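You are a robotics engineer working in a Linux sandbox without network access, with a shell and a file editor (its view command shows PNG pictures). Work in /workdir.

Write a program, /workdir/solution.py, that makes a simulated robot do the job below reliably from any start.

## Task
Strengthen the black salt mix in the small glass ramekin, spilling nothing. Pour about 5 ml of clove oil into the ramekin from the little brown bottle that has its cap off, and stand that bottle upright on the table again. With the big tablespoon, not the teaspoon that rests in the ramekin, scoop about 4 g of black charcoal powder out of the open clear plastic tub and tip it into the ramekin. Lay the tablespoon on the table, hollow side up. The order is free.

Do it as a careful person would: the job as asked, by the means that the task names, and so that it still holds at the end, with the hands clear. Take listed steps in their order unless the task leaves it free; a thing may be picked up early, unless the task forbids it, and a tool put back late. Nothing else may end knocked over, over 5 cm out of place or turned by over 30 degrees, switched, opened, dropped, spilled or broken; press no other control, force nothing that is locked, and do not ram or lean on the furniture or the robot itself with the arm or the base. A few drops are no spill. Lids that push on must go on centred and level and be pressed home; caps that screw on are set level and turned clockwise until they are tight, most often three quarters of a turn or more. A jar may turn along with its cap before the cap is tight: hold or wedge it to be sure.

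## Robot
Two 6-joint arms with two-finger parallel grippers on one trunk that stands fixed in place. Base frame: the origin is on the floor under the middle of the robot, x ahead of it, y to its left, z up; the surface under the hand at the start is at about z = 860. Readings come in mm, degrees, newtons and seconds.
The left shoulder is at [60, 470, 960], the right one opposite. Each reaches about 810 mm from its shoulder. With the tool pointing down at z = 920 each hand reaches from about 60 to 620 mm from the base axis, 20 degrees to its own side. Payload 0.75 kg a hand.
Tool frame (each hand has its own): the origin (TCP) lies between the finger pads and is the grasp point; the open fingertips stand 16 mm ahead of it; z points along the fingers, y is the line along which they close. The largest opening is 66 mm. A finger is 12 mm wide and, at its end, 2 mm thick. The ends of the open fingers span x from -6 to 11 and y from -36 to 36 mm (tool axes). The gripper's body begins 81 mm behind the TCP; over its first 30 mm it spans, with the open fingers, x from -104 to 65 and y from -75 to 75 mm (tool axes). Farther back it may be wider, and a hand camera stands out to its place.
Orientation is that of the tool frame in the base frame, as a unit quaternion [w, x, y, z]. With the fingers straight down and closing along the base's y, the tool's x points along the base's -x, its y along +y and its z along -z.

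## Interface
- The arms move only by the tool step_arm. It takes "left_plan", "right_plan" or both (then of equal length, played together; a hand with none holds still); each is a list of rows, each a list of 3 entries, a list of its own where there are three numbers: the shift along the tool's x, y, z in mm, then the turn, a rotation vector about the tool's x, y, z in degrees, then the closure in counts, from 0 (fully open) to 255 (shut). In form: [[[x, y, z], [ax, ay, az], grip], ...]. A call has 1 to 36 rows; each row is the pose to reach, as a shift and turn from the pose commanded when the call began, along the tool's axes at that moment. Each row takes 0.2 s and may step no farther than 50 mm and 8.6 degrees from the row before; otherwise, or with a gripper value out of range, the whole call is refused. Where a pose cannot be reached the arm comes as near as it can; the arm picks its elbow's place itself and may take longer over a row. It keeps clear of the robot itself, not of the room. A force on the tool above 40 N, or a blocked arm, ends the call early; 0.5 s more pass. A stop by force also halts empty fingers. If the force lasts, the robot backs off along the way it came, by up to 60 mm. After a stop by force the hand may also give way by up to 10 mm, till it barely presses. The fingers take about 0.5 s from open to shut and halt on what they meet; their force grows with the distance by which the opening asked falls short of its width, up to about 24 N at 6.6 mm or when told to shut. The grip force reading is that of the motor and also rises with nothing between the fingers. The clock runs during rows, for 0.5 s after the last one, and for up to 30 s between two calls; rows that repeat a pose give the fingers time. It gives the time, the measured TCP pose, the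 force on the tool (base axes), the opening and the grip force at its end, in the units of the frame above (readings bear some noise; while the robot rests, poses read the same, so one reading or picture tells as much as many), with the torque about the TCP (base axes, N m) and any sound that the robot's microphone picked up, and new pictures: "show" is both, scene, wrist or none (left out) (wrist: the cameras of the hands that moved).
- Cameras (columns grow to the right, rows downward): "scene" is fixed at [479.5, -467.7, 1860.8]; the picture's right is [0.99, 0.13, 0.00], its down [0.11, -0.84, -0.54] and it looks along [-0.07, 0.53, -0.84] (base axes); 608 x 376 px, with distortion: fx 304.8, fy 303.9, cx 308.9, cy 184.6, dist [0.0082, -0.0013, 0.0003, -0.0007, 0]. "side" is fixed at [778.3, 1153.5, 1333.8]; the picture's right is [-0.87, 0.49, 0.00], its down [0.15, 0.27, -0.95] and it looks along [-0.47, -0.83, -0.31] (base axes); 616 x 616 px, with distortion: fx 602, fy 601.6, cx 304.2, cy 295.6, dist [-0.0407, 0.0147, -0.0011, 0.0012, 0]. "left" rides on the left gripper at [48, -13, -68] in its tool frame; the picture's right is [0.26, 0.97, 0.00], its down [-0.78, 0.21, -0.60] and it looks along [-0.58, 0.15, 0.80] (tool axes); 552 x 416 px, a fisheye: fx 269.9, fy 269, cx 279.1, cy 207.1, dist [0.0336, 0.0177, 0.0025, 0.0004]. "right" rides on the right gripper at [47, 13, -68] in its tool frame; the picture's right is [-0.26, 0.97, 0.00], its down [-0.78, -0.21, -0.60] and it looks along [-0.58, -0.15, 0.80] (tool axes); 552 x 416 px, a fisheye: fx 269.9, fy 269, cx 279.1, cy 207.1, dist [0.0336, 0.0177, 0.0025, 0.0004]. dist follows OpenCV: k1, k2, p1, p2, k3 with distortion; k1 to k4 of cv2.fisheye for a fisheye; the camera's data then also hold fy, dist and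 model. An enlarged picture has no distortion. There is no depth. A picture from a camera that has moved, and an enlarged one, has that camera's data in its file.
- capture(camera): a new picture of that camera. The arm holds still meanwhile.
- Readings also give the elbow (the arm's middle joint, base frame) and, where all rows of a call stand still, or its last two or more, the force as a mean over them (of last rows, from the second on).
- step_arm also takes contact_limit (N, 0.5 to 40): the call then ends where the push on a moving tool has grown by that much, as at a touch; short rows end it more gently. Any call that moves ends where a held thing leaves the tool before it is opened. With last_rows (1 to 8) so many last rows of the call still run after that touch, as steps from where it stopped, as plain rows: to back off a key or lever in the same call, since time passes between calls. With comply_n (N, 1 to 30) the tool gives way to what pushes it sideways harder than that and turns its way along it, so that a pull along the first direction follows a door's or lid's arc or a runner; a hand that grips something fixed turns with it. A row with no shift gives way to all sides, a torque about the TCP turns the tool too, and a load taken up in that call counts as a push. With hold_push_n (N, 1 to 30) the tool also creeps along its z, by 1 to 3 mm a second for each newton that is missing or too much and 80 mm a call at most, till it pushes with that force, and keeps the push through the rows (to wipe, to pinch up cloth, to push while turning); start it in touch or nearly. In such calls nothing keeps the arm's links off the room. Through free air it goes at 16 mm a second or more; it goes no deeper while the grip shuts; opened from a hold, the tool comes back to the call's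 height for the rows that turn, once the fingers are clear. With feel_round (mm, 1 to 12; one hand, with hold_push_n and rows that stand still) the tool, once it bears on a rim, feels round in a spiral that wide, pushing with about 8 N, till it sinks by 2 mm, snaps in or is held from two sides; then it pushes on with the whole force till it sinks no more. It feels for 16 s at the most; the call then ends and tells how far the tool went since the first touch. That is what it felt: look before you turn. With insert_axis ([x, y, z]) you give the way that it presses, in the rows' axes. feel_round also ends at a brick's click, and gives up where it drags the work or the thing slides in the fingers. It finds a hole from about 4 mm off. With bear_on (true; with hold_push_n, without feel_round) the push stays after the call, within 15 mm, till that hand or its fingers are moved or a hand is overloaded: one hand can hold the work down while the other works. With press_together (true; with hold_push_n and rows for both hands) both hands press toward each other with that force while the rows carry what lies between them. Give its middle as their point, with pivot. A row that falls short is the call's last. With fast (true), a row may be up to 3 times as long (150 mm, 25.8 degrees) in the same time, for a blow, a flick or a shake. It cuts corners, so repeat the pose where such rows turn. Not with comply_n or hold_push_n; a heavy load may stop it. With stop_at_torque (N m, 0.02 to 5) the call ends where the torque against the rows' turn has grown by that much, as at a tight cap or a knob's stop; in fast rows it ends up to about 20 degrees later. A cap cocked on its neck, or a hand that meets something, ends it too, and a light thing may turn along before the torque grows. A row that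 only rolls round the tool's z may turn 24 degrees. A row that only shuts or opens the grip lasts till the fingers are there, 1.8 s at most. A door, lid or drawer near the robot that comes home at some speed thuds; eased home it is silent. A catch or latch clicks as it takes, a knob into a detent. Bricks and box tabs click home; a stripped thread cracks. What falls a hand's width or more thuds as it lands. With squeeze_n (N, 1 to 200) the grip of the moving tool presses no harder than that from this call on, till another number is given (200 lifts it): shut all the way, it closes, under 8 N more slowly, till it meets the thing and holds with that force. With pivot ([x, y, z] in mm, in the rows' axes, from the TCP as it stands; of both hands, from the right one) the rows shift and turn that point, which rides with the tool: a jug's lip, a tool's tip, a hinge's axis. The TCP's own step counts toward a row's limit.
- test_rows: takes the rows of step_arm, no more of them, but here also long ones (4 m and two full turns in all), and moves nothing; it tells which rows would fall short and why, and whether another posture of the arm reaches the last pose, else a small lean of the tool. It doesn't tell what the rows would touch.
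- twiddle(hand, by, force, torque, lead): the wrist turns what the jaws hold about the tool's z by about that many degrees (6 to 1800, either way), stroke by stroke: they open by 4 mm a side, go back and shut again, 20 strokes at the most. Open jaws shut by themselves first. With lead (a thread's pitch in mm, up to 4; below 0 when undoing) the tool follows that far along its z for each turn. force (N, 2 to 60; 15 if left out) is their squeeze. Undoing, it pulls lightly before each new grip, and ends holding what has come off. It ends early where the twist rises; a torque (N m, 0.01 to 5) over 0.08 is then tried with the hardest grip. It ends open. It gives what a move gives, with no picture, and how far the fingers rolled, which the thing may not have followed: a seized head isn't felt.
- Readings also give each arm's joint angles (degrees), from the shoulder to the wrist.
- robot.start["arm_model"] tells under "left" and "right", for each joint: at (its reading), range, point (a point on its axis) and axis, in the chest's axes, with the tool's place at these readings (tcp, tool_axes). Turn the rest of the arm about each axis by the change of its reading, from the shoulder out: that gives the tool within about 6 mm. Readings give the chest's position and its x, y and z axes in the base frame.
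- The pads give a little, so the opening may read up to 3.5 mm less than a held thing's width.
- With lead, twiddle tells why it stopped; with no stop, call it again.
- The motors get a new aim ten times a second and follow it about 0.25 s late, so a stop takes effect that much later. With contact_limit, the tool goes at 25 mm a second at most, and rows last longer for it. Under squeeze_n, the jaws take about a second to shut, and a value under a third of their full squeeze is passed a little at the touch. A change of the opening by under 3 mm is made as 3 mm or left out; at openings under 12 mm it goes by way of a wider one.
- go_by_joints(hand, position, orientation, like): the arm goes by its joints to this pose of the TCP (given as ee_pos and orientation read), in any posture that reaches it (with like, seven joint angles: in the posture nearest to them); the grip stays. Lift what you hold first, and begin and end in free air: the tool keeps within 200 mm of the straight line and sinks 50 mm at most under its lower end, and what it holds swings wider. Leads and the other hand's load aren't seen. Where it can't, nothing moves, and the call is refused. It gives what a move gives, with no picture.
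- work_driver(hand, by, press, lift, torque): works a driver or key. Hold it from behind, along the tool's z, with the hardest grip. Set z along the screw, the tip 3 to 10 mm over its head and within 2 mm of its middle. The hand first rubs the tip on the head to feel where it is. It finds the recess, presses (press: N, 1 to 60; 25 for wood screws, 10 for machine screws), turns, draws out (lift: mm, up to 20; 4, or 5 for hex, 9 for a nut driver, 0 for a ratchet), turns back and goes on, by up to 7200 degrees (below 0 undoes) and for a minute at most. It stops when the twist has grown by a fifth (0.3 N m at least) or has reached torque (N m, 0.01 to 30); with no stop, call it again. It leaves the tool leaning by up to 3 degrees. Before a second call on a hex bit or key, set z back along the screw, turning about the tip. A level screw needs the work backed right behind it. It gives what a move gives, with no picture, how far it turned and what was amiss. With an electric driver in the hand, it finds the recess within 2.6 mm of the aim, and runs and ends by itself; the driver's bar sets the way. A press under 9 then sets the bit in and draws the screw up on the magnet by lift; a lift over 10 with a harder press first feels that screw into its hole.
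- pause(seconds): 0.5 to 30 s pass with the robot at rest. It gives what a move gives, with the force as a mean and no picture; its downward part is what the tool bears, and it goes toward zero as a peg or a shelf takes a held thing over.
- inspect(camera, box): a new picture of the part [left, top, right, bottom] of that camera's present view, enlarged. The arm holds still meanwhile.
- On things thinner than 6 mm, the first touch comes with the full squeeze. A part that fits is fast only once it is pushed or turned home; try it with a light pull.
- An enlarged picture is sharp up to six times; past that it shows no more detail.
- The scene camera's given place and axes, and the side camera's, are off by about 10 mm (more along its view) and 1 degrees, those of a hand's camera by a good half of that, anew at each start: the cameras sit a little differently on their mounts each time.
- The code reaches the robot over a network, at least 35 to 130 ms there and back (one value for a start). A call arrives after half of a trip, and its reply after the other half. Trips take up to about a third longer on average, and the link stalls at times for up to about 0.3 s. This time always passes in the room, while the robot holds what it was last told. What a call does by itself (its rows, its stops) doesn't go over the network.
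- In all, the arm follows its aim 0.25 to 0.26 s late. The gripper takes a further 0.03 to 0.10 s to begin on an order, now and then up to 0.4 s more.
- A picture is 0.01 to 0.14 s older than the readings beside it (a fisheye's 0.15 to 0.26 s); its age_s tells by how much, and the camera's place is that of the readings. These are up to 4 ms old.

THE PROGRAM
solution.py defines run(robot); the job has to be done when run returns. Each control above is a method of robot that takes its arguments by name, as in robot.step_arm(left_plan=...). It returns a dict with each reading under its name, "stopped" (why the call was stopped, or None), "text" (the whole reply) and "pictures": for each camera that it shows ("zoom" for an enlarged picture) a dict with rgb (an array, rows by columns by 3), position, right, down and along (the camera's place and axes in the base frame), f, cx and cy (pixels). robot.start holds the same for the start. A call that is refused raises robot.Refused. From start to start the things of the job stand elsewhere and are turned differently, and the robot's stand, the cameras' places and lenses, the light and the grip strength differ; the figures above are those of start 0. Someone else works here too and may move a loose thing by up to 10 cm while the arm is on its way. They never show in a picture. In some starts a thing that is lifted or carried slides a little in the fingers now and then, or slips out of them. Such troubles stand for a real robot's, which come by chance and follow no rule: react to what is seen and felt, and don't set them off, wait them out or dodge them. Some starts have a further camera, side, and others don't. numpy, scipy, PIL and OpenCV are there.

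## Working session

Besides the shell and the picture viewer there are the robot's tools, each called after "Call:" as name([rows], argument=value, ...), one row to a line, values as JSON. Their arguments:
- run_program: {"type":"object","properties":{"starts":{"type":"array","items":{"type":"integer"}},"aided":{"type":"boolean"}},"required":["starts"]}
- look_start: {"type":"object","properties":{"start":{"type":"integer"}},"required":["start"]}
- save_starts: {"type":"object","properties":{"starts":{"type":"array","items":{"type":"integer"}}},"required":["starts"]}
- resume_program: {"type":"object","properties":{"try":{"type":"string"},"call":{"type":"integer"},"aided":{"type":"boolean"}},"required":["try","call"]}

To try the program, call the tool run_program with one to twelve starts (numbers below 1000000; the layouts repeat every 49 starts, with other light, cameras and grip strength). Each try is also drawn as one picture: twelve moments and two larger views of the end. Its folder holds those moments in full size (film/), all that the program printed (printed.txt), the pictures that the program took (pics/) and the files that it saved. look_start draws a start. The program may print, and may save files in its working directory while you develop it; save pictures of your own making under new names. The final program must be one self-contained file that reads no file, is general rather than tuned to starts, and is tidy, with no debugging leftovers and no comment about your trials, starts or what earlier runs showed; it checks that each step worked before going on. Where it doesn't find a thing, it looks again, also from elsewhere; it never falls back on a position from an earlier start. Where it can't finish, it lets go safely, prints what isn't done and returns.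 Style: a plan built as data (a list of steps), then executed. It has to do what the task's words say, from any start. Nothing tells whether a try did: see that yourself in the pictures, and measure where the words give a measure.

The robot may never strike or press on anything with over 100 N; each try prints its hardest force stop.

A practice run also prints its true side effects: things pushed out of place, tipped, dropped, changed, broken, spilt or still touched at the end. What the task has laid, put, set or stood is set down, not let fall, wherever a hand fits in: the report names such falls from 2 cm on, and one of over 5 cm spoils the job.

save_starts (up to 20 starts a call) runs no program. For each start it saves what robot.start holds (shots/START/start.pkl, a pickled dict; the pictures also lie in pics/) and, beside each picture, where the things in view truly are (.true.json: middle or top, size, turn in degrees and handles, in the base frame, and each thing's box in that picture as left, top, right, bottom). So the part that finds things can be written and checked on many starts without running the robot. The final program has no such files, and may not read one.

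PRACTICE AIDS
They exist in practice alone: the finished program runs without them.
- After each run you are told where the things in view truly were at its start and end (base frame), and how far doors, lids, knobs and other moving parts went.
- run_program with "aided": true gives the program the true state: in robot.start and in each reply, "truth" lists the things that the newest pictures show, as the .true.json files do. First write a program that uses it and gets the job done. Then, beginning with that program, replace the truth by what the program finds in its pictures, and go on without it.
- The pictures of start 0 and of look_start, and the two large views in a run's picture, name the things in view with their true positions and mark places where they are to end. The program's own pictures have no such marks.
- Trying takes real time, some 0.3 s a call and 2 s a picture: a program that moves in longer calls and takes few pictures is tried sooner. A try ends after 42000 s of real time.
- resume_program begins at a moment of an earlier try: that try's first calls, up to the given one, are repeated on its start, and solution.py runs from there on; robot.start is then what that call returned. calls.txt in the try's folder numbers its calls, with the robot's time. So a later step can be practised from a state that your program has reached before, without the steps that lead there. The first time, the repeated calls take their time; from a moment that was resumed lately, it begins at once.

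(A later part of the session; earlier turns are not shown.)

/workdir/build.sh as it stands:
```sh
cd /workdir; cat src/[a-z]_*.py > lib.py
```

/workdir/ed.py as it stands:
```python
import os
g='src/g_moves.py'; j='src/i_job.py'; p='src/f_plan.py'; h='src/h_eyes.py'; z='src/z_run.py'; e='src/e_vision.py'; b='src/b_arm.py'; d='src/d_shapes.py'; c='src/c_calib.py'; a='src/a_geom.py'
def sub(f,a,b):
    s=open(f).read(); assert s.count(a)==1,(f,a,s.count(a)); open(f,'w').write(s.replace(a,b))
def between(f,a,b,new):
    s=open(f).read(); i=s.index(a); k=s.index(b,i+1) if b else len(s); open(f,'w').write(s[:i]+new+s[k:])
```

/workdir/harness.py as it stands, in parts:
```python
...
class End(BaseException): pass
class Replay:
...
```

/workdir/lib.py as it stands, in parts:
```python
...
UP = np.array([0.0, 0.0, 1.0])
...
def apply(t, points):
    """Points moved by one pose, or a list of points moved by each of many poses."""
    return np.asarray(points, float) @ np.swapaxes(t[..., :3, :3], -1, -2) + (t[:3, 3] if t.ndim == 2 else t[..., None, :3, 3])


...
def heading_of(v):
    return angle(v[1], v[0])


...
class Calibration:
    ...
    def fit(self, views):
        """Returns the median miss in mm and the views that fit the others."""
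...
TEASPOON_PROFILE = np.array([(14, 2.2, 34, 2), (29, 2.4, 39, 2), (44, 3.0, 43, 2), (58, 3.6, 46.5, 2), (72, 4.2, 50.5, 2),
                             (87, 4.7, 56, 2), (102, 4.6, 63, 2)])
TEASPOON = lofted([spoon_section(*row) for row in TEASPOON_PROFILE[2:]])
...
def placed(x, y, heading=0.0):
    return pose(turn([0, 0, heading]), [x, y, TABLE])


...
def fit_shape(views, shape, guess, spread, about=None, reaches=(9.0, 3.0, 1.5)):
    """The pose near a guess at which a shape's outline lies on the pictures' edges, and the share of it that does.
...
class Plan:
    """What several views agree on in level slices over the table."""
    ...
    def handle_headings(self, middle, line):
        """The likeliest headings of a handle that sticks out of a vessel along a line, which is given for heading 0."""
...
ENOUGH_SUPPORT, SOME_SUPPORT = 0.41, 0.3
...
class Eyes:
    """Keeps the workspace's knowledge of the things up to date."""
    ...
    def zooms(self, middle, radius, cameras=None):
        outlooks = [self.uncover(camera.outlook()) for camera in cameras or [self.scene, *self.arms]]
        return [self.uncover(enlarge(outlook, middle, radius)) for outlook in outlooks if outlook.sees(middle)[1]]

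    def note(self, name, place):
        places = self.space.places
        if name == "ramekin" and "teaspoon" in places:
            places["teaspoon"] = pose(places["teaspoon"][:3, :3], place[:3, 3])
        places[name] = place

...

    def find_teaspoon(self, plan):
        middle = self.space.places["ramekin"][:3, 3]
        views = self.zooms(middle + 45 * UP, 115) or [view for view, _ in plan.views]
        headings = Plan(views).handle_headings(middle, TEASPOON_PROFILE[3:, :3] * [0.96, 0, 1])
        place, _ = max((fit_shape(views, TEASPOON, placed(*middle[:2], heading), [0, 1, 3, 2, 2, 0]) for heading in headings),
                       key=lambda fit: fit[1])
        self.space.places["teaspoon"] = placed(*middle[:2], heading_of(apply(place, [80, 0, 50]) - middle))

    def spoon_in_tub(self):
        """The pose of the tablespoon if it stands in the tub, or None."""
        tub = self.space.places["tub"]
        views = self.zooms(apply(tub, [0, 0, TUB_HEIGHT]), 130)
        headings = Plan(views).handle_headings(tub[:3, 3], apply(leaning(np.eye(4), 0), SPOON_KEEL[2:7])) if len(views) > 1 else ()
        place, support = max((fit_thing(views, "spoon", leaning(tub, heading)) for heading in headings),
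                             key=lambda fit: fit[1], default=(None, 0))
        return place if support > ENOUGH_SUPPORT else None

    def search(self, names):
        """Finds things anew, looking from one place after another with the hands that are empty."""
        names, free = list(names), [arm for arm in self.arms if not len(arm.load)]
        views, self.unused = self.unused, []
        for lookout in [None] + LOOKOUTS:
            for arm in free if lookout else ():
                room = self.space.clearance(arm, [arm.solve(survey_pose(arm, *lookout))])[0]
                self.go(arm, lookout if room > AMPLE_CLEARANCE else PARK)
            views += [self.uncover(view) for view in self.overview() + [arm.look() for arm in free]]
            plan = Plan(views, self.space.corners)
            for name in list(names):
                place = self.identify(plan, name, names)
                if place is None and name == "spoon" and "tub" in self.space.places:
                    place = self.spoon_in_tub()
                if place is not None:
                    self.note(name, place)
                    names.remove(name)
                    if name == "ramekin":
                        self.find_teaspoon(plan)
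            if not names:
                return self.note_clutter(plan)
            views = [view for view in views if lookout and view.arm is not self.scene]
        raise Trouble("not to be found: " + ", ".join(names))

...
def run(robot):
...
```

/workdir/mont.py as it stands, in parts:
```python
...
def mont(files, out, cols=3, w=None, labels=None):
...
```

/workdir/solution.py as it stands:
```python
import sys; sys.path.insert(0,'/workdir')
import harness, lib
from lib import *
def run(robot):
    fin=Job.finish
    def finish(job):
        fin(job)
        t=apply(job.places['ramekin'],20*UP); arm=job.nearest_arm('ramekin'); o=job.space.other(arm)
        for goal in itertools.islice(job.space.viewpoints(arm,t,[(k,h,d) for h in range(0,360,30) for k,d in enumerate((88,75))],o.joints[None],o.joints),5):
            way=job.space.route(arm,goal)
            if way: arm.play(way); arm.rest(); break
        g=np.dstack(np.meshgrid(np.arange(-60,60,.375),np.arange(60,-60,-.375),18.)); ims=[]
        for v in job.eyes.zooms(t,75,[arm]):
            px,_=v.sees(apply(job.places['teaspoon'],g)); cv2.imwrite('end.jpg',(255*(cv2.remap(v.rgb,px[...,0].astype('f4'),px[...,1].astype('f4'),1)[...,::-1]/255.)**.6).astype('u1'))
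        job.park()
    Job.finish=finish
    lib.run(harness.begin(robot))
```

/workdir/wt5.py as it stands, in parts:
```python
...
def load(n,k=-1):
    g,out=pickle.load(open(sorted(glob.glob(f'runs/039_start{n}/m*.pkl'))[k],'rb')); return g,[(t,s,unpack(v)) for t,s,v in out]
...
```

```bash
cd /workdir; export OMP_NUM_THREADS=1; cat > e16.py <<'E'
from ed import *
between(h,"    def find_teaspoon(","    def spoon_in_tub(",'''    def find_teaspoon(self, plan, middle):
        """Notes which way the teaspoon's handle sticks out of a ramekin that stands there; false if none does."""
        sets = [self.zooms(middle + 45 * UP, 115), [view for view, _ in plan.views]]
        handle = TEASPOON_PROFILE[3:, :3] * [0.96, 0, 1]
        guesses = [placed(*middle[:2], heading) for views in sets if views for heading in Plan(views).handle_headings(middle, handle)]
        place, support = max((fit_shape(sum(sets, []), TEASPOON, guess, [0, 1, 3, 2, 2, 0]) for guess in guesses), key=lambda fit: fit[1])
        if support > SOME_SUPPORT:
            self.note("teaspoon", placed(*middle[:2], heading_of(apply(place, [80, 0, 50]) - middle)))
        return support > SOME_SUPPORT

''')
sub(h,'''                if place is not None:
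                    self.note(name, place)
                    names.remove(name)
                    if name == "ramekin":
                        self.find_teaspoon(plan)
''','''                if place is not None and (name != "ramekin" or self.find_teaspoon(plan, place[:3, 3])):
                    self.note(name, place)
                    names.remove(name)
''')
E
python e16.py; sh build.sh; python - <<'E'
import io,contextlib
from harness import *
SAVE[0]=False
s=Eyes.search
def se(self,n): s(self,n); raise End({k:(p[:2,3].round().tolist(),round(heading_of(p[:3,0]))) for k,p in self.space.places.items()})
Eyes.search=se
for d in ('runs/050_start310','runs/048_start224'):
    try:
        with contextlib.redirect_stdout(io.StringIO()): lib.run(Replay(d))
    except End as e: print(e)
E
cp lib.py solution.py; rm -rf src_051; cp -r src src_051; head -20 solution.py; python -c "import solution"
```

```text
{'tub': ([679.0, -175.0], 0), 'teaspoon': ([549.0, -12.0], 73), 'ramekin': ([549.0, -12.0], 0), 'bottle': ([502.0, 227.0], 0), 'spoon': ([593.0, -373.0], -119)}
{'tub': ([492.0, 10.0], 0), 'teaspoon': ([547.0, 213.0], 73), 'ramekin': ([547.0, 213.0], 0), 'bottle': ([585.0, 346.0], 0), 'spoon': ([461.0, -201.0], 173)}
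"""Pours clove oil and spoons charcoal powder into the ramekin of black salt.

The robot calibrates its arms and cameras on the table's grain, finds the things by their outlines
and then works through PLAN, at the end of this file. Lengths are in mm, angles in degrees, poses 4 x 4 matrices.
"""

import contextlib
import heapq
import itertools
import re
from collections import Counter, namedtuple

import cv2
import numpy as np
from scipy import ndimage
from scipy.spatial.distance import cdist
from scipy.spatial.transform import Rotation

UP = np.array([0.0, 0.0, 1.0])
```

Call:
run_program(starts=[36,37,38,39,40,41,42,43,44,45,46,47])

```text
start 36: the program ran to its end; ended at 447 s after 358 calls; force stops 0; side effects: none; picture: runs/051_start36/film.png
truly, at the start (base frame, mm): clove oil bottle middle [436.0, 193.0, 890.0], turned 167.0 degrees; glass ramekin middle [436.0, 50.0, 879.0], turned -90.0 degrees; oak table top [712.0, -236.0, 860.0], turned -89.0 degrees; tablespoon middle [421.0, -329.0, 869.0], turned 149.0 degrees; charcoal tub middle [427.0, -115.0, 902.0], turned 167.0 degrees; teaspoon middle [448.0, 86.0, 897.0], turned -106.0 degrees
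truly, at the end (base frame, mm): clove oil bottle middle [437.0, 195.0, 890.0], turned 158.0 degrees; glass ramekin middle [436.0, 50.0, 879.0], turned -90.0 degrees; oak table top [712.0, -236.0, 860.0], turned -89.0 degrees; tablespoon middle [404.0, -316.0, 869.0], turned 120.0 degrees; charcoal tub middle [427.0, -115.0, 902.0], turned 167.0 degrees
truly, parts that move: cauldron handle turns from 0 (shut) to 207 (open) degrees: -0 at the start, -0 to -0 on the way, -0 at the end; grinder head turns from 0 (shut) to 360 (open) degrees: 0 at the start, 0 to 0 on the way, 0 at the end
Could not take the tablespoon: the right arm stopped: stopped in row 9 (right hand): the held thing left the tool; the commanded pose is now the measured one
Done, with about 3.6 g of charcoal.

start 37: the program ran to its end; ended at 453 s after 389 calls; force stops 0; side effects: none; picture: runs/051_start37/film.png
truly, at the start (base frame, mm): clove oil bottle middle [677.0, 262.0, 890.0], turned -47.0 degrees; glass ramekin middle [550.0, 179.0, 879.0], turned -90.0 degrees; oak table top [762.0, -236.0, 860.0], turned -89.0 degrees; tablespoon middle [517.0, -102.0, 869.0], turned -45.0 degrees; charcoal tub middle [467.0, 73.0, 902.0], turned -4.0 degrees; teaspoon middle [562.0, 215.0, 897.0], turned -106.0 degrees
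truly, at the end (base frame, mm): clove oil bottle middle [664.0, 275.0, 890.0], turned -46.0 degrees; glass ramekin middle [550.0, 179.0, 879.0], turned -90.0 degrees; oak table top [762.0, -236.0, 860.0], turned -89.0 degrees; tablespoon middle [522.0, -116.0, 869.0], turned -19.0 degrees; charcoal tub middle [466.0, 72.0, 902.0], turned -4.0 degrees
truly, parts that move: cauldron handle turns from 0 (shut) to 207 (open) degrees: -0 at the start, -0 to -0 on the way, -0 at the end; grinder head turns from 0 (shut) to 360 (open) degrees: 0 at the start, 0 to 0 on the way, 0 at the end
Could not take the tablespoon: the spoon is not where it should be
Done, with about 4.2 g of charcoal.

start 38: the program ran to its end; ended at 431 s after 361 calls; force stops 0; side effects: none; picture: runs/051_start38/film.png
truly, at the start (base frame, mm): clove oil bottle middle [437.0, 277.0, 890.0], turned -120.0 degrees; glass ramekin middle [550.0, 134.0, 879.0], turned -90.0 degrees; oak table top [762.0, -286.0, 860.0], turned -89.0 degrees; tablespoon middle [517.0, -176.0, 869.0], turned 118.0 degrees; charcoal tub middle [517.0, 24.0, 902.0], turned 0.0 degrees; teaspoon middle [562.0, 170.0, 897.0], turned -106.0 degrees
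truly, at the end (base frame, mm): clove oil bottle middle [437.0, 277.0, 890.0], turned -119.0 degrees; glass ramekin middle [550.0, 134.0, 879.0], turned -90.0 degrees; oak table top [762.0, -286.0, 860.0], turned -89.0 degrees; tablespoon middle [519.0, -159.0, 869.0], turned 99.0 degrees; charcoal tub middle [516.0, 23.0, 902.0], turned 0.0 degrees
truly, parts that move: cauldron handle turns from 0 (shut) to 207 (open) degrees: -0 at the start, -0 to -0 on the way, -0 at the end
Done, with about 3.8 g of charcoal.

start 39: the program ran to its end; ended at 351 s after 275 calls; force stops 0; side effects: none; picture: runs/051_start39/film.png
truly, at the start (base frame, mm): clove oil bottle middle [317.0, 292.0, 890.0], turned -162.0 degrees; glass ramekin middle [310.0, 50.0, 879.0], turned -90.0 degrees; oak table top [662.0, -236.0, 860.0], turned -89.0 degrees; tablespoon middle [351.0, -370.0, 869.0], turned 161.0 degrees; charcoal tub middle [374.0, -72.0, 902.0], turned -24.0 degrees; teaspoon middle [322.0, 86.0, 897.0], turned -106.0 degrees; cauldron handle middle [705.0, -338.0, 993.0], turned to -0.0 degrees (shut 0.0, open 207.0); salt drum lid middle [746.0, -136.0, 996.0], turned -102.0 degrees
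truly, at the end (base frame, mm): clove oil bottle middle [316.0, 292.0, 890.0], turned -162.0 degrees; glass ramekin middle [310.0, 50.0, 879.0], turned -90.0 degrees; oak table top [662.0, -236.0, 860.0], turned -89.0 degrees; tablespoon middle [361.0, -361.0, 869.0], turned 97.0 degrees; charcoal tub middle [374.0, -73.0, 902.0], turned -23.0 degrees
truly, parts that move: cauldron handle turns from 0 (shut) to 207 (open) degrees: -0 at the start, -0 to -0 on the way, -0 at the end; grinder head turns from 0 (shut) to 360 (open) degrees: 0 at the start, 0 to 0 on the way, 0 at the end
Done, with about 3.8 g of charcoal.

start 40: the program ran to its end; ended at 370 s after 283 calls; force stops 0; side effects: none; picture: runs/051_start40/film.png
truly, at the start (base frame, mm): clove oil bottle middle [549.0, 135.0, 890.0], turned 114.0 degrees; glass ramekin middle [464.0, 100.0, 879.0], turned -90.0 degrees; oak table top [712.0, -186.0, 860.0], turned -89.0 degrees; tablespoon middle [514.0, -335.0, 869.0], turned -134.0 degrees; charcoal tub middle [442.0, -105.0, 902.0], turned -152.0 degrees; teaspoon middle [476.0, 136.0, 897.0], turned -106.0 degrees
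truly, at the end (base frame, mm): clove oil bottle middle [547.0, 135.0, 890.0], turned 124.0 degrees; glass ramekin middle [464.0, 100.0, 879.0], turned -90.0 degrees; oak table top [712.0, -186.0, 860.0], turned -89.0 degrees; tablespoon middle [522.0, -360.0, 869.0], turned -60.0 degrees; charcoal tub middle [442.0, -105.0, 902.0], turned -152.0 degrees
truly, parts that move: cauldron handle turns from 0 (shut) to 207 (open) degrees: -0 at the start, -0 to -0 on the way, -0 at the end; grinder head turns from 0 (shut) to 360 (open) degrees: 0 at the start, 0 to 0 on the way, 0 at the end
Done, with about 4.2 g of charcoal.

start 41: the program ran to its end; ended at 426 s after 341 calls; force stops 0; side effects: none; picture: runs/051_start41/film.png
truly, at the start (base frame, mm): clove oil bottle middle [543.0, 222.0, 890.0], turned 42.0 degrees; glass ramekin middle [500.0, -49.0, 879.0], turned -90.0 degrees; oak table top [712.0, -436.0, 860.0], turned -89.0 degrees; tablespoon middle [578.0, -291.0, 869.0], turned 90.0 degrees; charcoal tub middle [390.0, -135.0, 902.0], turned 111.0 degrees; teaspoon middle [512.0, -13.0, 897.0], turned -106.0 degrees
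truly, at the end (base frame, mm): clove oil bottle middle [543.0, 220.0, 890.0], turned 40.0 degrees; glass ramekin middle [500.0, -49.0, 879.0], turned -90.0 degrees; oak table top [712.0, -436.0, 860.0], turned -89.0 degrees; tablespoon middle [578.0, -291.0, 869.0], turned 90.0 degrees; charcoal tub middle [392.0, -143.0, 902.0], turned 117.0 degrees
truly, parts that move: cauldron handle turns from 0 (shut) to 207 (open) degrees: -0 at the start, -0 to -0 on the way, -0 at the end; grinder head turns from 0 (shut) to 360 (open) degrees: 0 at the start, 0 to 0 on the way, 0 at the end
Done, with about 3.9 g of charcoal.

start 42: the program ran to its end; ended at 434 s after 362 calls; force stops 0; side effects: none; picture: runs/051_start42/film.png
truly, at the start (base frame, mm): clove oil bottle middle [535.0, 331.0, 890.0], turned -19.0 degrees; glass ramekin middle [509.0, 50.0, 879.0], turned -90.0 degrees; oak table top [762.0, -236.0, 860.0], turned -89.0 degrees; tablespoon middle [630.0, -202.0, 869.0], turned -76.0 degrees; charcoal tub middle [397.0, -132.0, 902.0], turned 131.0 degrees; teaspoon middle [521.0, 86.0, 897.0], turned -106.0 degrees
truly, at the end (base frame, mm): clove oil bottle middle [537.0, 333.0, 890.0], turned -18.0 degrees; glass ramekin middle [509.0, 50.0, 879.0], turned -90.0 degrees; oak table top [762.0, -236.0, 860.0], turned -89.0 degrees; tablespoon middle [564.0, -279.0, 869.0], turned -60.0 degrees; charcoal tub middle [396.0, -132.0, 902.0], turned 130.0 degrees
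truly, parts that move: cauldron handle turns from 0 (shut) to 207 (open) degrees: -0 at the start, -0 to -0 on the way, -0 at the end; grinder head turns from 0 (shut) to 360 (open) degrees: 0 at the start, 0 to 0 on the way, 0 at the end
Could not draw the tablespoon within reach: the spoon is not where it should be
Done, with about 4.0 g of charcoal.

start 43: the program ran to its end; ended at 347 s after 275 calls; force stops 0; side effects: none; picture: runs/051_start43/film.png
truly, at the start (base frame, mm): clove oil bottle middle [464.0, 357.0, 890.0], turned 178.0 degrees; glass ramekin middle [550.0, 107.0, 879.0], turned -90.0 degrees; oak table top [762.0, -286.0, 860.0], turned -89.0 degrees; tablespoon middle [501.0, -239.0, 869.0], turned 164.0 degrees; charcoal tub middle [401.0, -52.0, 902.0], turned 94.0 degrees; teaspoon middle [562.0, 143.0, 897.0], turned -106.0 degrees
truly, at the end (base frame, mm): clove oil bottle middle [465.0, 358.0, 890.0], turned 179.0 degrees; glass ramekin middle [550.0, 107.0, 879.0], turned -90.0 degrees; oak table top [762.0, -286.0, 860.0], turned -89.0 degrees; tablespoon middle [480.0, -239.0, 869.0], turned 121.0 degrees; charcoal tub middle [401.0, -52.0, 902.0], turned 94.0 degrees
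truly, parts that move: cauldron handle turns from 0 (shut) to 207 (open) degrees: -0 at the start, -0 to -0 on the way, -0 at the end
Done, with about 3.8 g of charcoal.

start 44: the program ran to its end; ended at 415 s after 336 calls; force stops 0; side effects: none; picture: runs/051_start44/film.png
truly, at the start (base frame, mm): clove oil bottle middle [385.0, 341.0, 890.0], turned 17.0 degrees; glass ramekin middle [500.0, 134.0, 879.0], turned -90.0 degrees; oak table top [712.0, -286.0, 860.0], turned -89.0 degrees; tablespoon middle [411.0, -215.0, 869.0], turned 77.0 degrees; charcoal tub middle [507.0, -38.0, 902.0], turned -92.0 degrees; teaspoon middle [512.0, 170.0, 897.0], turned -106.0 degrees
truly, at the end (base frame, mm): clove oil bottle middle [384.0, 340.0, 890.0], turned 18.0 degrees; glass ramekin middle [500.0, 134.0, 879.0], turned -90.0 degrees; oak table top [712.0, -286.0, 860.0], turned -89.0 degrees; tablespoon middle [412.0, -214.0, 869.0], turned 77.0 degrees; charcoal tub middle [506.0, -40.0, 902.0], turned -91.0 degrees
truly, parts that move: cauldron handle turns from 0 (shut) to 207 (open) degrees: -0 at the start, -0 to -0 on the way, -0 at the end
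Done, with about 3.7 g of charcoal.

start 45: the program ran to its end; ended at 462 s after 357 calls; force stops 0; side effects: none; picture: runs/051_start45/film.png
truly, at the start (base frame, mm): clove oil bottle middle [423.0, 362.0, 890.0], turned -85.0 degrees; glass ramekin middle [500.0, 200.0, 879.0], turned -90.0 degrees; oak table top [712.0, -236.0, 860.0], turned -89.0 degrees; tablespoon middle [381.0, -80.0, 869.0], turned -104.0 degrees; charcoal tub middle [548.0, -73.0, 902.0], turned 143.0 degrees; teaspoon middle [512.0, 236.0, 897.0], turned -106.0 degrees
truly, at the end (base frame, mm): clove oil bottle middle [424.0, 363.0, 890.0], turned -86.0 degrees; glass ramekin middle [500.0, 200.0, 879.0], turned -90.0 degrees; oak table top [712.0, -236.0, 860.0], turned -89.0 degrees; tablespoon middle [399.0, 6.0, 869.0], turned 19.0 degrees; charcoal tub middle [548.0, -73.0, 902.0], turned 143.0 degrees; teaspoon middle [512.0, 236.0, 897.0], turned -106.0 degrees
truly, parts that move: cauldron handle turns from 0 (shut) to 207 (open) degrees: -0 at the start, -0 to -0 on the way, -0 at the end; grinder head turns from 0 (shut) to 360 (open) degrees: 0 at the start, 0 to 0 on the way, 0 at the end
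Could not take the tablespoon: the spoon is not where it should be
Done, with about 4.0 g of charcoal.

start 46: the program ran to its end; ended at 380 s after 317 calls; force stops 0; side effects: none; picture: runs/051_start46/film.png
truly, at the start (base frame, mm): clove oil bottle middle [560.0, 168.0, 890.0], turned 89.0 degrees; glass ramekin middle [465.0, 100.0, 879.0], turned -90.0 degrees; oak table top [762.0, -186.0, 860.0], turned -89.0 degrees; tablespoon middle [547.0, -274.0, 869.0], turned 76.0 degrees; charcoal tub middle [493.0, -74.0, 902.0], turned -95.0 degrees; teaspoon middle [477.0, 136.0, 897.0], turned -106.0 degrees
truly, at the end (base frame, mm): clove oil bottle middle [561.0, 167.0, 890.0], turned 88.0 degrees; glass ramekin middle [465.0, 100.0, 879.0], turned -90.0 degrees; oak table top [762.0, -186.0, 860.0], turned -89.0 degrees; tablespoon middle [448.0, -238.0, 869.0], turned 57.0 degrees; charcoal tub middle [492.0, -76.0, 902.0], turned -95.0 degrees
truly, parts that move: cauldron handle turns from 0 (shut) to 207 (open) degrees: -0 at the start, -0 to -0 on the way, -0 at the end; grinder head turns from 0 (shut) to 360 (open) degrees: 0 at the start, 0 to 0 on the way, 0 at the end
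Could not take the tablespoon: the spoon is not where it should be
Done, with about 3.6 g of charcoal.

start 47: the program ran to its end; ended at 359 s after 271 calls; force stops 0; side effects: none; picture: runs/051_start47/film.png
truly, at the start (base frame, mm): clove oil bottle middle [591.0, 273.0, 890.0], turned 10.0 degrees; glass ramekin middle [500.0, 142.0, 879.0], turned -90.0 degrees; oak table top [712.0, -186.0, 860.0], turned -89.0 degrees; tablespoon middle [466.0, -209.0, 869.0], turned -88.0 degrees; charcoal tub middle [479.0, -19.0, 902.0], turned -67.0 degrees; teaspoon middle [512.0, 178.0, 897.0], turned -106.0 degrees
truly, at the end (base frame, mm): clove oil bottle middle [593.0, 272.0, 890.0], turned 10.0 degrees; glass ramekin middle [500.0, 142.0, 879.0], turned -90.0 degrees; oak table top [712.0, -186.0, 860.0], turned -89.0 degrees; tablespoon middle [477.0, -239.0, 869.0], turned -61.0 degrees; charcoal tub middle [477.0, -20.0, 902.0], turned -68.0 degrees
truly, parts that move: cauldron handle turns from 0 (shut) to 207 (open) degrees: -0 at the start, -0 to -0 on the way, -0 at the end; grinder head turns from 0 (shut) to 360 (open) degrees: 0 at the start, 0 to 0 on the way, 0 at the end
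Done, with about 3.8 g of charcoal.
```

```bash
cd /workdir; cp solution.py final_051.py; tail -32 runs/051_start36/calls.txt | cut -c1-90; ls runs/051_start36/pics | tail -14 | tr '\n' ' '; cat runs/051_start36/pics/$(ls runs/051_start36/pics | grep json | tail -1) | tr -d ' \n'; cat mont.py
```

```text
327 403.7 s step_arm
328 404.5 s step_arm
329 408.7 s step_arm
330 410.4 s step_arm
331 411.1 s step_arm
332 411.3 s inspect
333 412.8 s step_arm
334 413.6 s step_arm
335 413.7 s inspect
336 413.9 s inspect
337 414.1 s inspect
338 414.2 s capture
339 414.3 s inspect
340 418.2 s step_arm
341 419.0 s step_arm
342 425.7 s step_arm
343 426.5 s step_arm
344 426.6 s inspect
345 426.8 s inspect
346 426.9 s inspect
347 430.0 s step_arm
348 430.8 s step_arm
349 432.0 s step_arm
350 436.4 s step_arm
351 437.2 s step_arm
352 438.6 s step_arm
353 440.8 s step_arm
354 441.6 s step_arm
355 441.7 s inspect
356 441.8 s inspect
357 446.1 s step_arm
358 446.9 s step_arm
374_right.json 374_right.png 375_zoom.json 375_zoom.png 381_zoom.json 381_zoom.png 382_zoom.json 382_zoom.png 383_zoom.json 383_zoom.png 392_zoom.json 392_zoom.png 393_zoom.json 393_zoom.png {"position":[459.2,-434.9,1000.5],"right":[-0.9572,-0.2598,0.1277],"down":[0.0425,0.3102,0.9498],"along":[-0.2864,0.9145,-0.2858],"f":440.3,"cx":269.7,"cy":483.9,"age_s":0.161}import sys, cv2, numpy as np
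def mont(files, out, cols=3, w=None, labels=None):
    ims=[cv2.imread(f) if isinstance(f,str) else f for f in files]
    if w: ims=[cv2.resize(i,(w,int(i.shape[0]*w/i.shape[1])),interpolation=cv2.INTER_AREA if w<i.shape[1] else cv2.INTER_CUBIC) for i in ims]
    H=max(i.shape[0] for i in ims); W=max(i.shape[1] for i in ims)
    rows=(len(ims)+cols-1)//cols
    o=np.zeros((rows*H,cols*W,3),np.uint8)
    for k,i in enumerate(ims):
        r,c=divmod(k,cols); o[r*H:r*H+i.shape[0],c*W:c*W+i.shape[1]]=i
        l=labels[k] if labels else (files[k][-24:] if isinstance(files[k],str) else str(k))
        cv2.putText(o,str(l),(c*W+3,r*H+14),0,0.45,(0,0,0),3);cv2.putText(o,str(l),(c*W+3,r*H+14),0,0.45,(0,255,255),1)
    cv2.imwrite(out,o)
if __name__=='__main__':
    mont(sys.argv[4:],sys.argv[1],int(sys.argv[2]),int(sys.argv[3]) or None)
```

View /workdir/runs/051_start36/film.png

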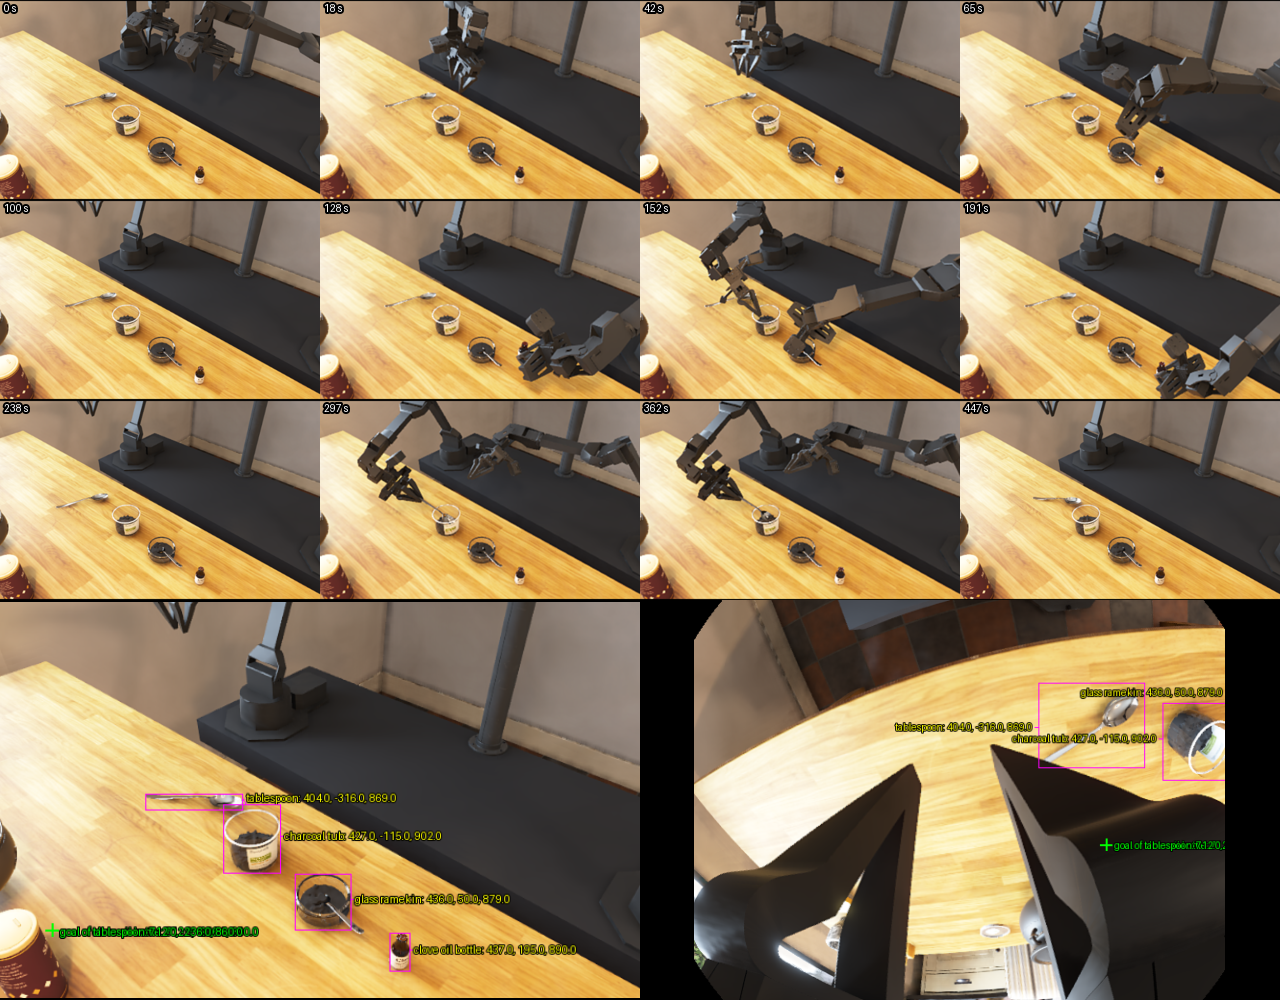

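```bash
cd /workdir; cat > t11.py <<'E'
import json,glob,cv2,numpy as np,sys
from mont import mont
R={36:(436,50),37:(550,179),38:(550,134),39:(310,50),40:(464,100),41:(500,-49),42:(509,50),43:(550,107),44:(500,134),45:(500,200),46:(465,100),47:(500,142)}
def crop(f,J,P,r,out=(260,260)):
    im=cv2.imread(f[:-4]+'png'); d=np.array(P)-J['position']; x,y,z=[d@J[k] for k in('right','down','along')]
    if z<=0: return None
    u,v,s=J['cx']+J['f']*x/z,J['cy']+J['f']*y/z,J['f']*r/z
    if not(0.3<u/im.shape[1]<.7 and .3<v/im.shape[0]<.7 and s>.36*min(im.shape[:2])): return None
    return cv2.resize(cv2.getRectSubPix(im,(int(2*s),int(2*s)),(u,v)),out)
g=lambda im:(255*(im/255.)**.65).astype('u1')
A=[];B=[];C=[]
for n,p in R.items():
    F=[(f,json.load(open(f))) for f in sorted(glob.glob(f'runs/051_start{n}/pics/*zoom.json'))]
    sc=[(f,J) for f,J in F if J['position'][2]>1700]
    r=[c for f,J in sc for c in [crop(f,J,(*p,880),56)] if c is not None]
    A.append(g(r[0])); B.append(g(r[-1])); C.append(cv2.resize(cv2.imread(sc[-1][0][:-4]+'png'),(400,260)))
L=list(R)
mont(A[:6]+B[:6]+A[6:]+B[6:],'v/a.jpg',6,None,[f'{n} {w}' for h in (L[:6],L[6:]) for w in('before','after') for n in h]); mont(C,'v/b.jpg',4,None,L)
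E
python t11.py
```

```text
Traceback (most recent call last):
  File "/workdir/t11.py", line 16, in <module>
    A.append(g(r[0])); B.append(g(r[-1])); C.append(cv2.resize(cv2.imread(sc[-1][0][:-4]+'png'),(400,260)))
               ~^^^
IndexError: list index out of range
```

View /workdir/v/a.jpg

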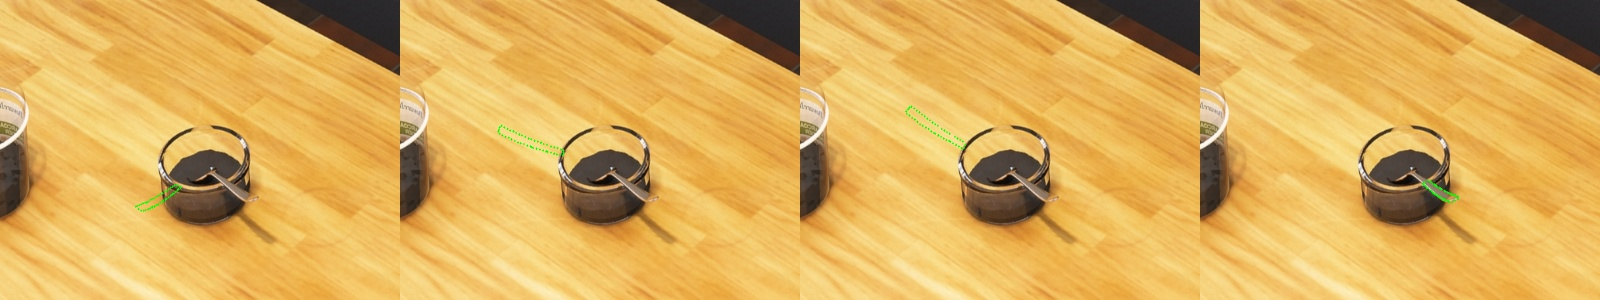

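View /workdir/v/b.jpg

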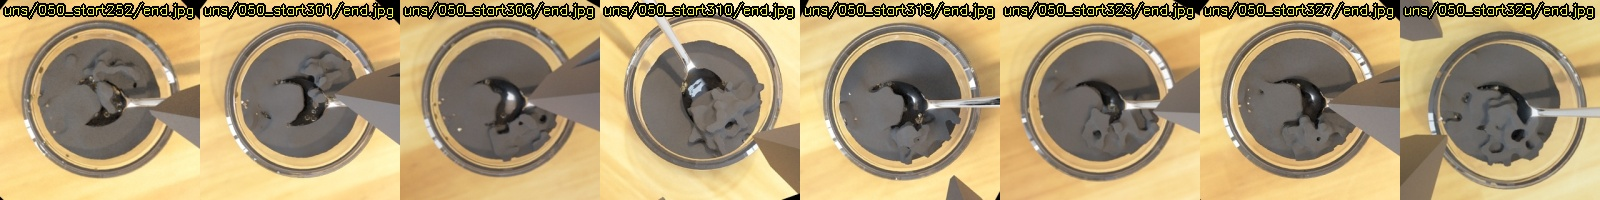

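```bash
cd /workdir && cmp solution.py final_051.py && echo same; cat t11.py; ls runs | tail -15; ls runs/051_start36 runs/051_start36/pics | head -100
```

```text
same
import json,glob,cv2,numpy as np,sys
from mont import mont
R={36:(436,50),37:(550,179),38:(550,134),39:(310,50),40:(464,100),41:(500,-49),42:(509,50),43:(550,107),44:(500,134),45:(500,200),46:(465,100),47:(500,142)}
def crop(f,J,P,r,out=(260,260)):
    im=cv2.imread(f[:-4]+'png'); d=np.array(P)-J['position']; x,y,z=[d@J[k] for k in('right','down','along')]
    if z<=0: return None
    u,v,s=J['cx']+J['f']*x/z,J['cy']+J['f']*y/z,J['f']*r/z
    if not(0.3<u/im.shape[1]<.7 and .3<v/im.shape[0]<.7 and s>.36*min(im.shape[:2])): return None
    return cv2.resize(cv2.getRectSubPix(im,(int(2*s),int(2*s)),(u,v)),out)
g=lambda im:(255*(im/255.)**.65).astype('u1')
A=[];B=[];C=[]
for n,p in R.items():
    F=[(f,json.load(open(f))) for f in sorted(glob.glob(f'runs/051_start{n}/pics/*zoom.json'))]
    sc=[(f,J) for f,J in F if J['position'][2]>1700]
    r=[c for f,J in sc for c in [crop(f,J,(*p,880),56)] if c is not None]
    A.append(g(r[0])); B.append(g(r[-1])); C.append(cv2.resize(cv2.imread(sc[-1][0][:-4]+'png'),(400,260)))
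L=list(R)
mont(A[:6]+B[:6]+A[6:]+B[6:],'v/a.jpg',6,None,[f'{n} {w}' for h in (L[:6],L[6:]) for w in('before','after') for n in h]); mont(C,'v/b.jpg',4,None,L)
050_start323
050_start327
050_start328
051_start36
051_start37
051_start38
051_start39
051_start40
051_start41
051_start42
051_start43
051_start44
051_start45
051_start46
051_start47
runs/051_start36:
calls.txt
film
film.png
pics
printed.txt
solution.py

runs/051_start36/pics:
000_left.json
000_left.png
000_right.json
000_right.png
000_scene.json
000_scene.png
000_side.json
000_side.png
006_scene.json
006_scene.png
007_zoom.json
007_zoom.png
008_zoom.json
008_zoom.png
011_right.json
011_right.png
015_right.json
015_right.png
018_right.json
018_right.png
022_right.json
022_right.png
026_right.json
026_right.png
029_right.json
029_right.png
033_right.json
033_right.png
037_right.json
037_right.png
043_left.json
043_left.png
047_left.json
047_left.png
050_left.json
050_left.png
054_left.json
054_left.png
058_left.json
058_left.png
061_left.json
061_left.png
065_left.json
065_left.png
069_left.json
069_left.png
073_scene.json
073_scene.png
074_zoom.json
074_zoom.png
075_zoom.json
075_zoom.png
076_right.json
076_right.png
077_left.json
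077_left.png
078_zoom.json
078_zoom.png
079_zoom.json
079_zoom.png
080_zoom.json
080_zoom.png
081_zoom.json
081_zoom.png
082_zoom.json
082_zoom.png
083_zoom.json
083_zoom.png
084_zoom.json
084_zoom.png
086_zoom.json
086_zoom.png
091_zoom.json
091_zoom.png
092_zoom.json
092_zoom.png
093_zoom.json
093_zoom.png
094_zoom.json
094_zoom.png
095_zoom.json
095_zoom.png
098_zoom.json
098_zoom.png
099_zoom.json
099_zoom.png
110_left.json
110_left.png
116_zoom.json
116_zoom.png
118_zoom.json
```

```bash
cd /workdir && rm -f v/a.jpg v/b.jpg && cat > t12.py <<'E'
import json,glob,cv2,numpy as np,sys
R={36:(436,50),37:(550,179),38:(550,134),39:(310,50),40:(464,100),41:(500,-49),42:(509,50),43:(550,107),44:(500,134),45:(500,200),46:(465,100),47:(500,142)}
for n,p in R.items():
    F=[(f,json.load(open(f))) for f in sorted(glob.glob(f'runs/051_start{n}/pics/*zoom.json'))]
    o=[]
    for f,J in F:
        if J['position'][2]<1600: continue
        im=cv2.imread(f[:-4]+'png'); d=np.array((*p,880))-J['position']; x,y,z=[d@J[k] for k in('right','down','along')]
        u,v,s=J['cx']+J['f']*x/z,J['cy']+J['f']*y/z,J['f']*56/z
        if 0<u<im.shape[1] and 0<v<im.shape[0]: o.append(f"{f[-13:-10]}:{u/im.shape[1]:.2f},{v/im.shape[0]:.2f},{s/min(im.shape[:2]):.2f}")
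    print(n,len(F),o)
E
python3 t12.py
```

```text
36 127 []
37 123 ['008:0.54,0.60,0.15', '075:0.51,0.58,0.15', '079:0.45,0.44,0.42', '080:0.47,0.53,0.23', '091:0.44,0.43,0.42', '128:0.44,0.43,0.42', '138:0.61,0.98,0.51', '141:0.44,0.43,0.42', '168:0.44,0.43,0.42', '192:0.44,0.43,0.42', '212:0.44,0.43,0.42', '232:0.44,0.43,0.42', '248:0.44,0.43,0.42', '253:0.51,0.58,0.15', '261:0.44,0.43,0.42', '290:0.44,0.43,0.42', '298:0.92,0.88,0.29', '314:0.89,0.88,0.24', '337:0.44,0.43,0.42', '361:0.44,0.43,0.42', '389:0.44,0.43,0.42', '392:0.60,1.00,0.23', '396:0.44,0.43,0.42', '414:0.44,0.42,0.42']
38 128 ['008:0.44,0.67,0.16', '075:0.41,0.67,0.16', '078:0.97,0.88,0.42', '079:0.44,0.50,0.42', '080:0.46,0.54,0.23', '088:0.97,0.88,0.42', '089:0.44,0.48,0.42', '113:0.97,0.88,0.42', '114:0.44,0.48,0.42', '126:0.44,0.48,0.42', '153:0.97,0.88,0.42', '154:0.44,0.48,0.42', '177:0.97,0.88,0.42', '178:0.44,0.48,0.42', '204:0.97,0.88,0.42', '207:0.44,0.48,0.42', '215:0.93,0.76,0.35', '223:0.86,0.77,0.23', '244:0.92,0.95,0.22', '249:0.97,0.88,0.42', '252:0.44,0.48,0.42', '254:0.92,0.98,0.23', '261:0.91,0.96,0.22', '274:0.97,0.88,0.42', '277:0.44,0.48,0.42', '279:0.92,0.97,0.22', '286:0.92,0.97,0.22', '299:0.97,0.88,0.42', '302:0.44,0.48,0.42', '304:0.96,0.92,0.22', '310:0.97,0.88,0.42', '324:0.97,0.88,0.42', '327:0.44,0.48,0.42', '329:0.92,0.90,0.21', '335:0.93,0.91,0.22', '353:0.97,0.88,0.42', '354:0.44,0.48,0.42', '357:0.64,0.74,0.21', '361:0.44,0.47,0.42', '371:0.47,0.95,0.46', '374:0.47,0.95,0.46', '376:0.62,0.76,0.24', '384:0.97,0.88,0.42', '385:0.44,0.48,0.42']
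39 90 ['007:0.81,0.14,0.13', '008:0.24,0.23,0.13', '074:0.79,0.13,0.13', '075:0.23,0.22,0.13', '078:0.93,0.33,0.39', '079:0.47,0.43,0.43', '081:0.47,0.55,0.24', '091:0.93,0.33,0.39', '092:0.44,0.43,0.43', '116:0.93,0.33,0.39', '117:0.44,0.43,0.43', '125:0.29,0.53,0.60', '128:0.44,0.43,0.42', '137:0.34,0.53,0.52', '153:0.93,0.33,0.39', '154:0.44,0.43,0.43', '176:0.93,0.33,0.39', '177:0.44,0.43,0.43', '200:0.93,0.33,0.39', '203:0.44,0.43,0.43', '205:0.85,0.53,0.20', '211:0.82,0.37,0.21', '219:0.86,0.31,0.29', '227:0.93,0.59,0.28', '235:0.93,0.33,0.39', '238:0.44,0.43,0.43', '240:0.92,0.59,0.28', '246:0.92,0.59,0.28', '265:0.93,0.33,0.39', '266:0.44,0.43,0.43', '269:0.58,0.81,0.30', '274:0.44,0.42,0.43', '286:0.58,0.81,0.30', '293:0.94,0.32,0.40', '294:0.44,0.43,0.43']
40 82 ['007:0.92,0.28,0.13', '008:0.38,0.50,0.14', '074:0.88,0.25,0.13', '075:0.34,0.46,0.14', '079:0.40,0.42,0.42', '080:0.44,0.52,0.24', '089:0.39,0.40,0.42', '121:0.39,0.40,0.42', '132:0.39,0.40,0.42', '141:0.08,0.94,0.60', '159:0.39,0.40,0.42', '165:0.01,0.06,0.50', '183:0.39,0.40,0.42', '212:0.44,0.38,0.41', '231:0.97,0.60,0.22', '239:0.96,0.89,0.22', '250:0.39,0.40,0.42', '252:0.96,0.89,0.22', '259:0.95,0.89,0.22', '278:0.39,0.40,0.42', '285:0.39,0.40,0.42', '304:0.39,0.40,0.42']
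41 114 ['007:0.69,0.30,0.14', '008:0.28,0.89,0.16', '074:0.69,0.36,0.14', '075:0.29,0.96,0.15', '079:0.50,0.71,0.43', '080:0.50,0.65,0.24', '089:0.50,0.69,0.43', '153:0.50,0.69,0.43', '177:0.50,0.69,0.43', '200:0.50,0.69,0.43', '218:0.93,0.63,0.24', '227:0.93,0.62,0.20', '235:0.50,0.69,0.43', '237:0.93,0.64,0.20', '244:0.93,0.63,0.20', '260:0.50,0.69,0.43', '262:0.96,0.58,0.20', '284:0.50,0.69,0.43', '286:0.96,0.63,0.20', '293:0.97,0.63,0.20', '308:0.50,0.69,0.43', '310:0.96,0.62,0.20', '317:0.96,0.63,0.20', '336:0.50,0.69,0.43', '339:0.64,0.61,0.21', '344:0.50,0.67,0.42', '356:0.65,0.61,0.21', '363:0.50,0.69,0.43']
42 112 ['007:0.79,0.16,0.13', '008:0.41,0.75,0.15', '073:0.78,0.14,0.13', '074:0.40,0.73,0.15', '079:0.48,0.47,0.43', '080:0.49,0.52,0.23', '089:0.48,0.46,0.42', '116:0.48,0.46,0.42', '119:0.42,0.90,0.49', '126:0.48,0.43,0.42', '145:0.41,0.87,0.49', '154:0.48,0.44,0.43', '178:0.48,0.46,0.42', '216:0.48,0.46,0.42', '224:0.48,0.46,0.42', '245:0.48,0.46,0.42', '264:0.48,0.46,0.42', '287:0.48,0.46,0.42', '331:0.48,0.46,0.42', '359:0.48,0.46,0.42', '362:0.65,0.94,0.23', '367:0.49,0.44,0.43', '379:0.65,0.94,0.21', '386:0.48,0.44,0.43']
43 91 ['007:0.90,0.86,0.16', '008:0.32,0.68,0.17', '073:0.91,0.88,0.16', '074:0.34,0.69,0.17', '078:0.57,0.57,0.42', '079:0.54,0.58,0.23', '089:0.56,0.54,0.42', '113:0.57,0.53,0.41', '123:0.58,0.50,0.39', '150:0.57,0.54,0.42', '175:0.56,0.54,0.42', '202:0.56,0.54,0.42', '239:0.56,0.54,0.42', '267:0.56,0.54,0.42', '270:0.74,0.85,0.22', '274:0.56,0.53,0.41', '286:0.74,0.86,0.21', '294:0.56,0.54,0.42']
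44 116 ['007:0.89,0.07,0.14', '008:0.49,0.57,0.15', '074:0.90,0.05,0.14', '075:0.48,0.54,0.14', '079:0.46,0.43,0.41', '081:0.46,0.51,0.23', '093:0.46,0.40,0.42', '119:0.45,0.41,0.40', '131:0.45,0.41,0.40', '159:0.47,0.42,0.42', '183:0.46,0.42,0.41', '211:0.46,0.42,0.41', '213:0.82,0.22,0.18', '228:0.79,0.12,0.19', '243:0.83,0.23,0.18', '254:0.46,0.42,0.41', '256:0.83,0.23,0.18', '263:0.83,0.23,0.19', '266:0.95,0.05,0.40', '270:0.96,0.05,0.40', '279:0.46,0.42,0.41', '281:0.83,0.23,0.18', '288:0.83,0.24,0.18', '291:0.96,0.05,0.40', '295:0.97,0.05,0.40', '304:0.46,0.42,0.41', '306:0.83,0.24,0.18', '313:0.83,0.24,0.18', '316:0.95,0.05,0.40', '320:0.96,0.05,0.40', '332:0.46,0.42,0.41', '335:0.55,0.60,0.20', '339:0.46,0.40,0.42', '349:0.39,0.88,0.44', '351:0.54,0.60,0.20', '358:0.46,0.42,0.41']
45 118 []
46 95 ['007:0.87,0.72,0.16', '008:0.42,0.37,0.14', '074:0.86,0.63,0.15', '075:0.40,0.30,0.13', '079:0.48,0.30,0.41', '081:0.51,0.46,0.24', '090:0.52,0.29,0.42', '127:0.51,0.29,0.42', '135:0.61,0.48,0.49', '138:0.50,0.30,0.41', '148:0.62,0.42,0.51', '186:0.50,0.30,0.41', '202:0.51,0.29,0.42', '206:0.86,0.63,0.15', '207:0.40,0.30,0.13', '216:0.51,0.29,0.42', '243:0.51,0.29,0.42', '261:0.99,0.86,0.24', '285:0.51,0.29,0.42', '313:0.51,0.29,0.42', '316:0.68,0.87,0.22', '320:0.51,0.29,0.42', '330:0.62,0.93,0.48', '332:0.69,0.87,0.23', '339:0.51,0.29,0.42']
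47 76 ['008:0.47,0.37,0.14', '075:0.46,0.40,0.14', '079:0.46,0.58,0.43', '082:0.49,0.60,0.24', '095:0.46,0.56,0.43', '119:0.46,0.56,0.43', '131:0.48,0.56,0.41', '158:0.47,0.57,0.42', '179:0.46,0.58,0.43', '207:0.46,0.58,0.43', '243:0.46,0.58,0.43', '292:0.46,0.56,0.43']
```

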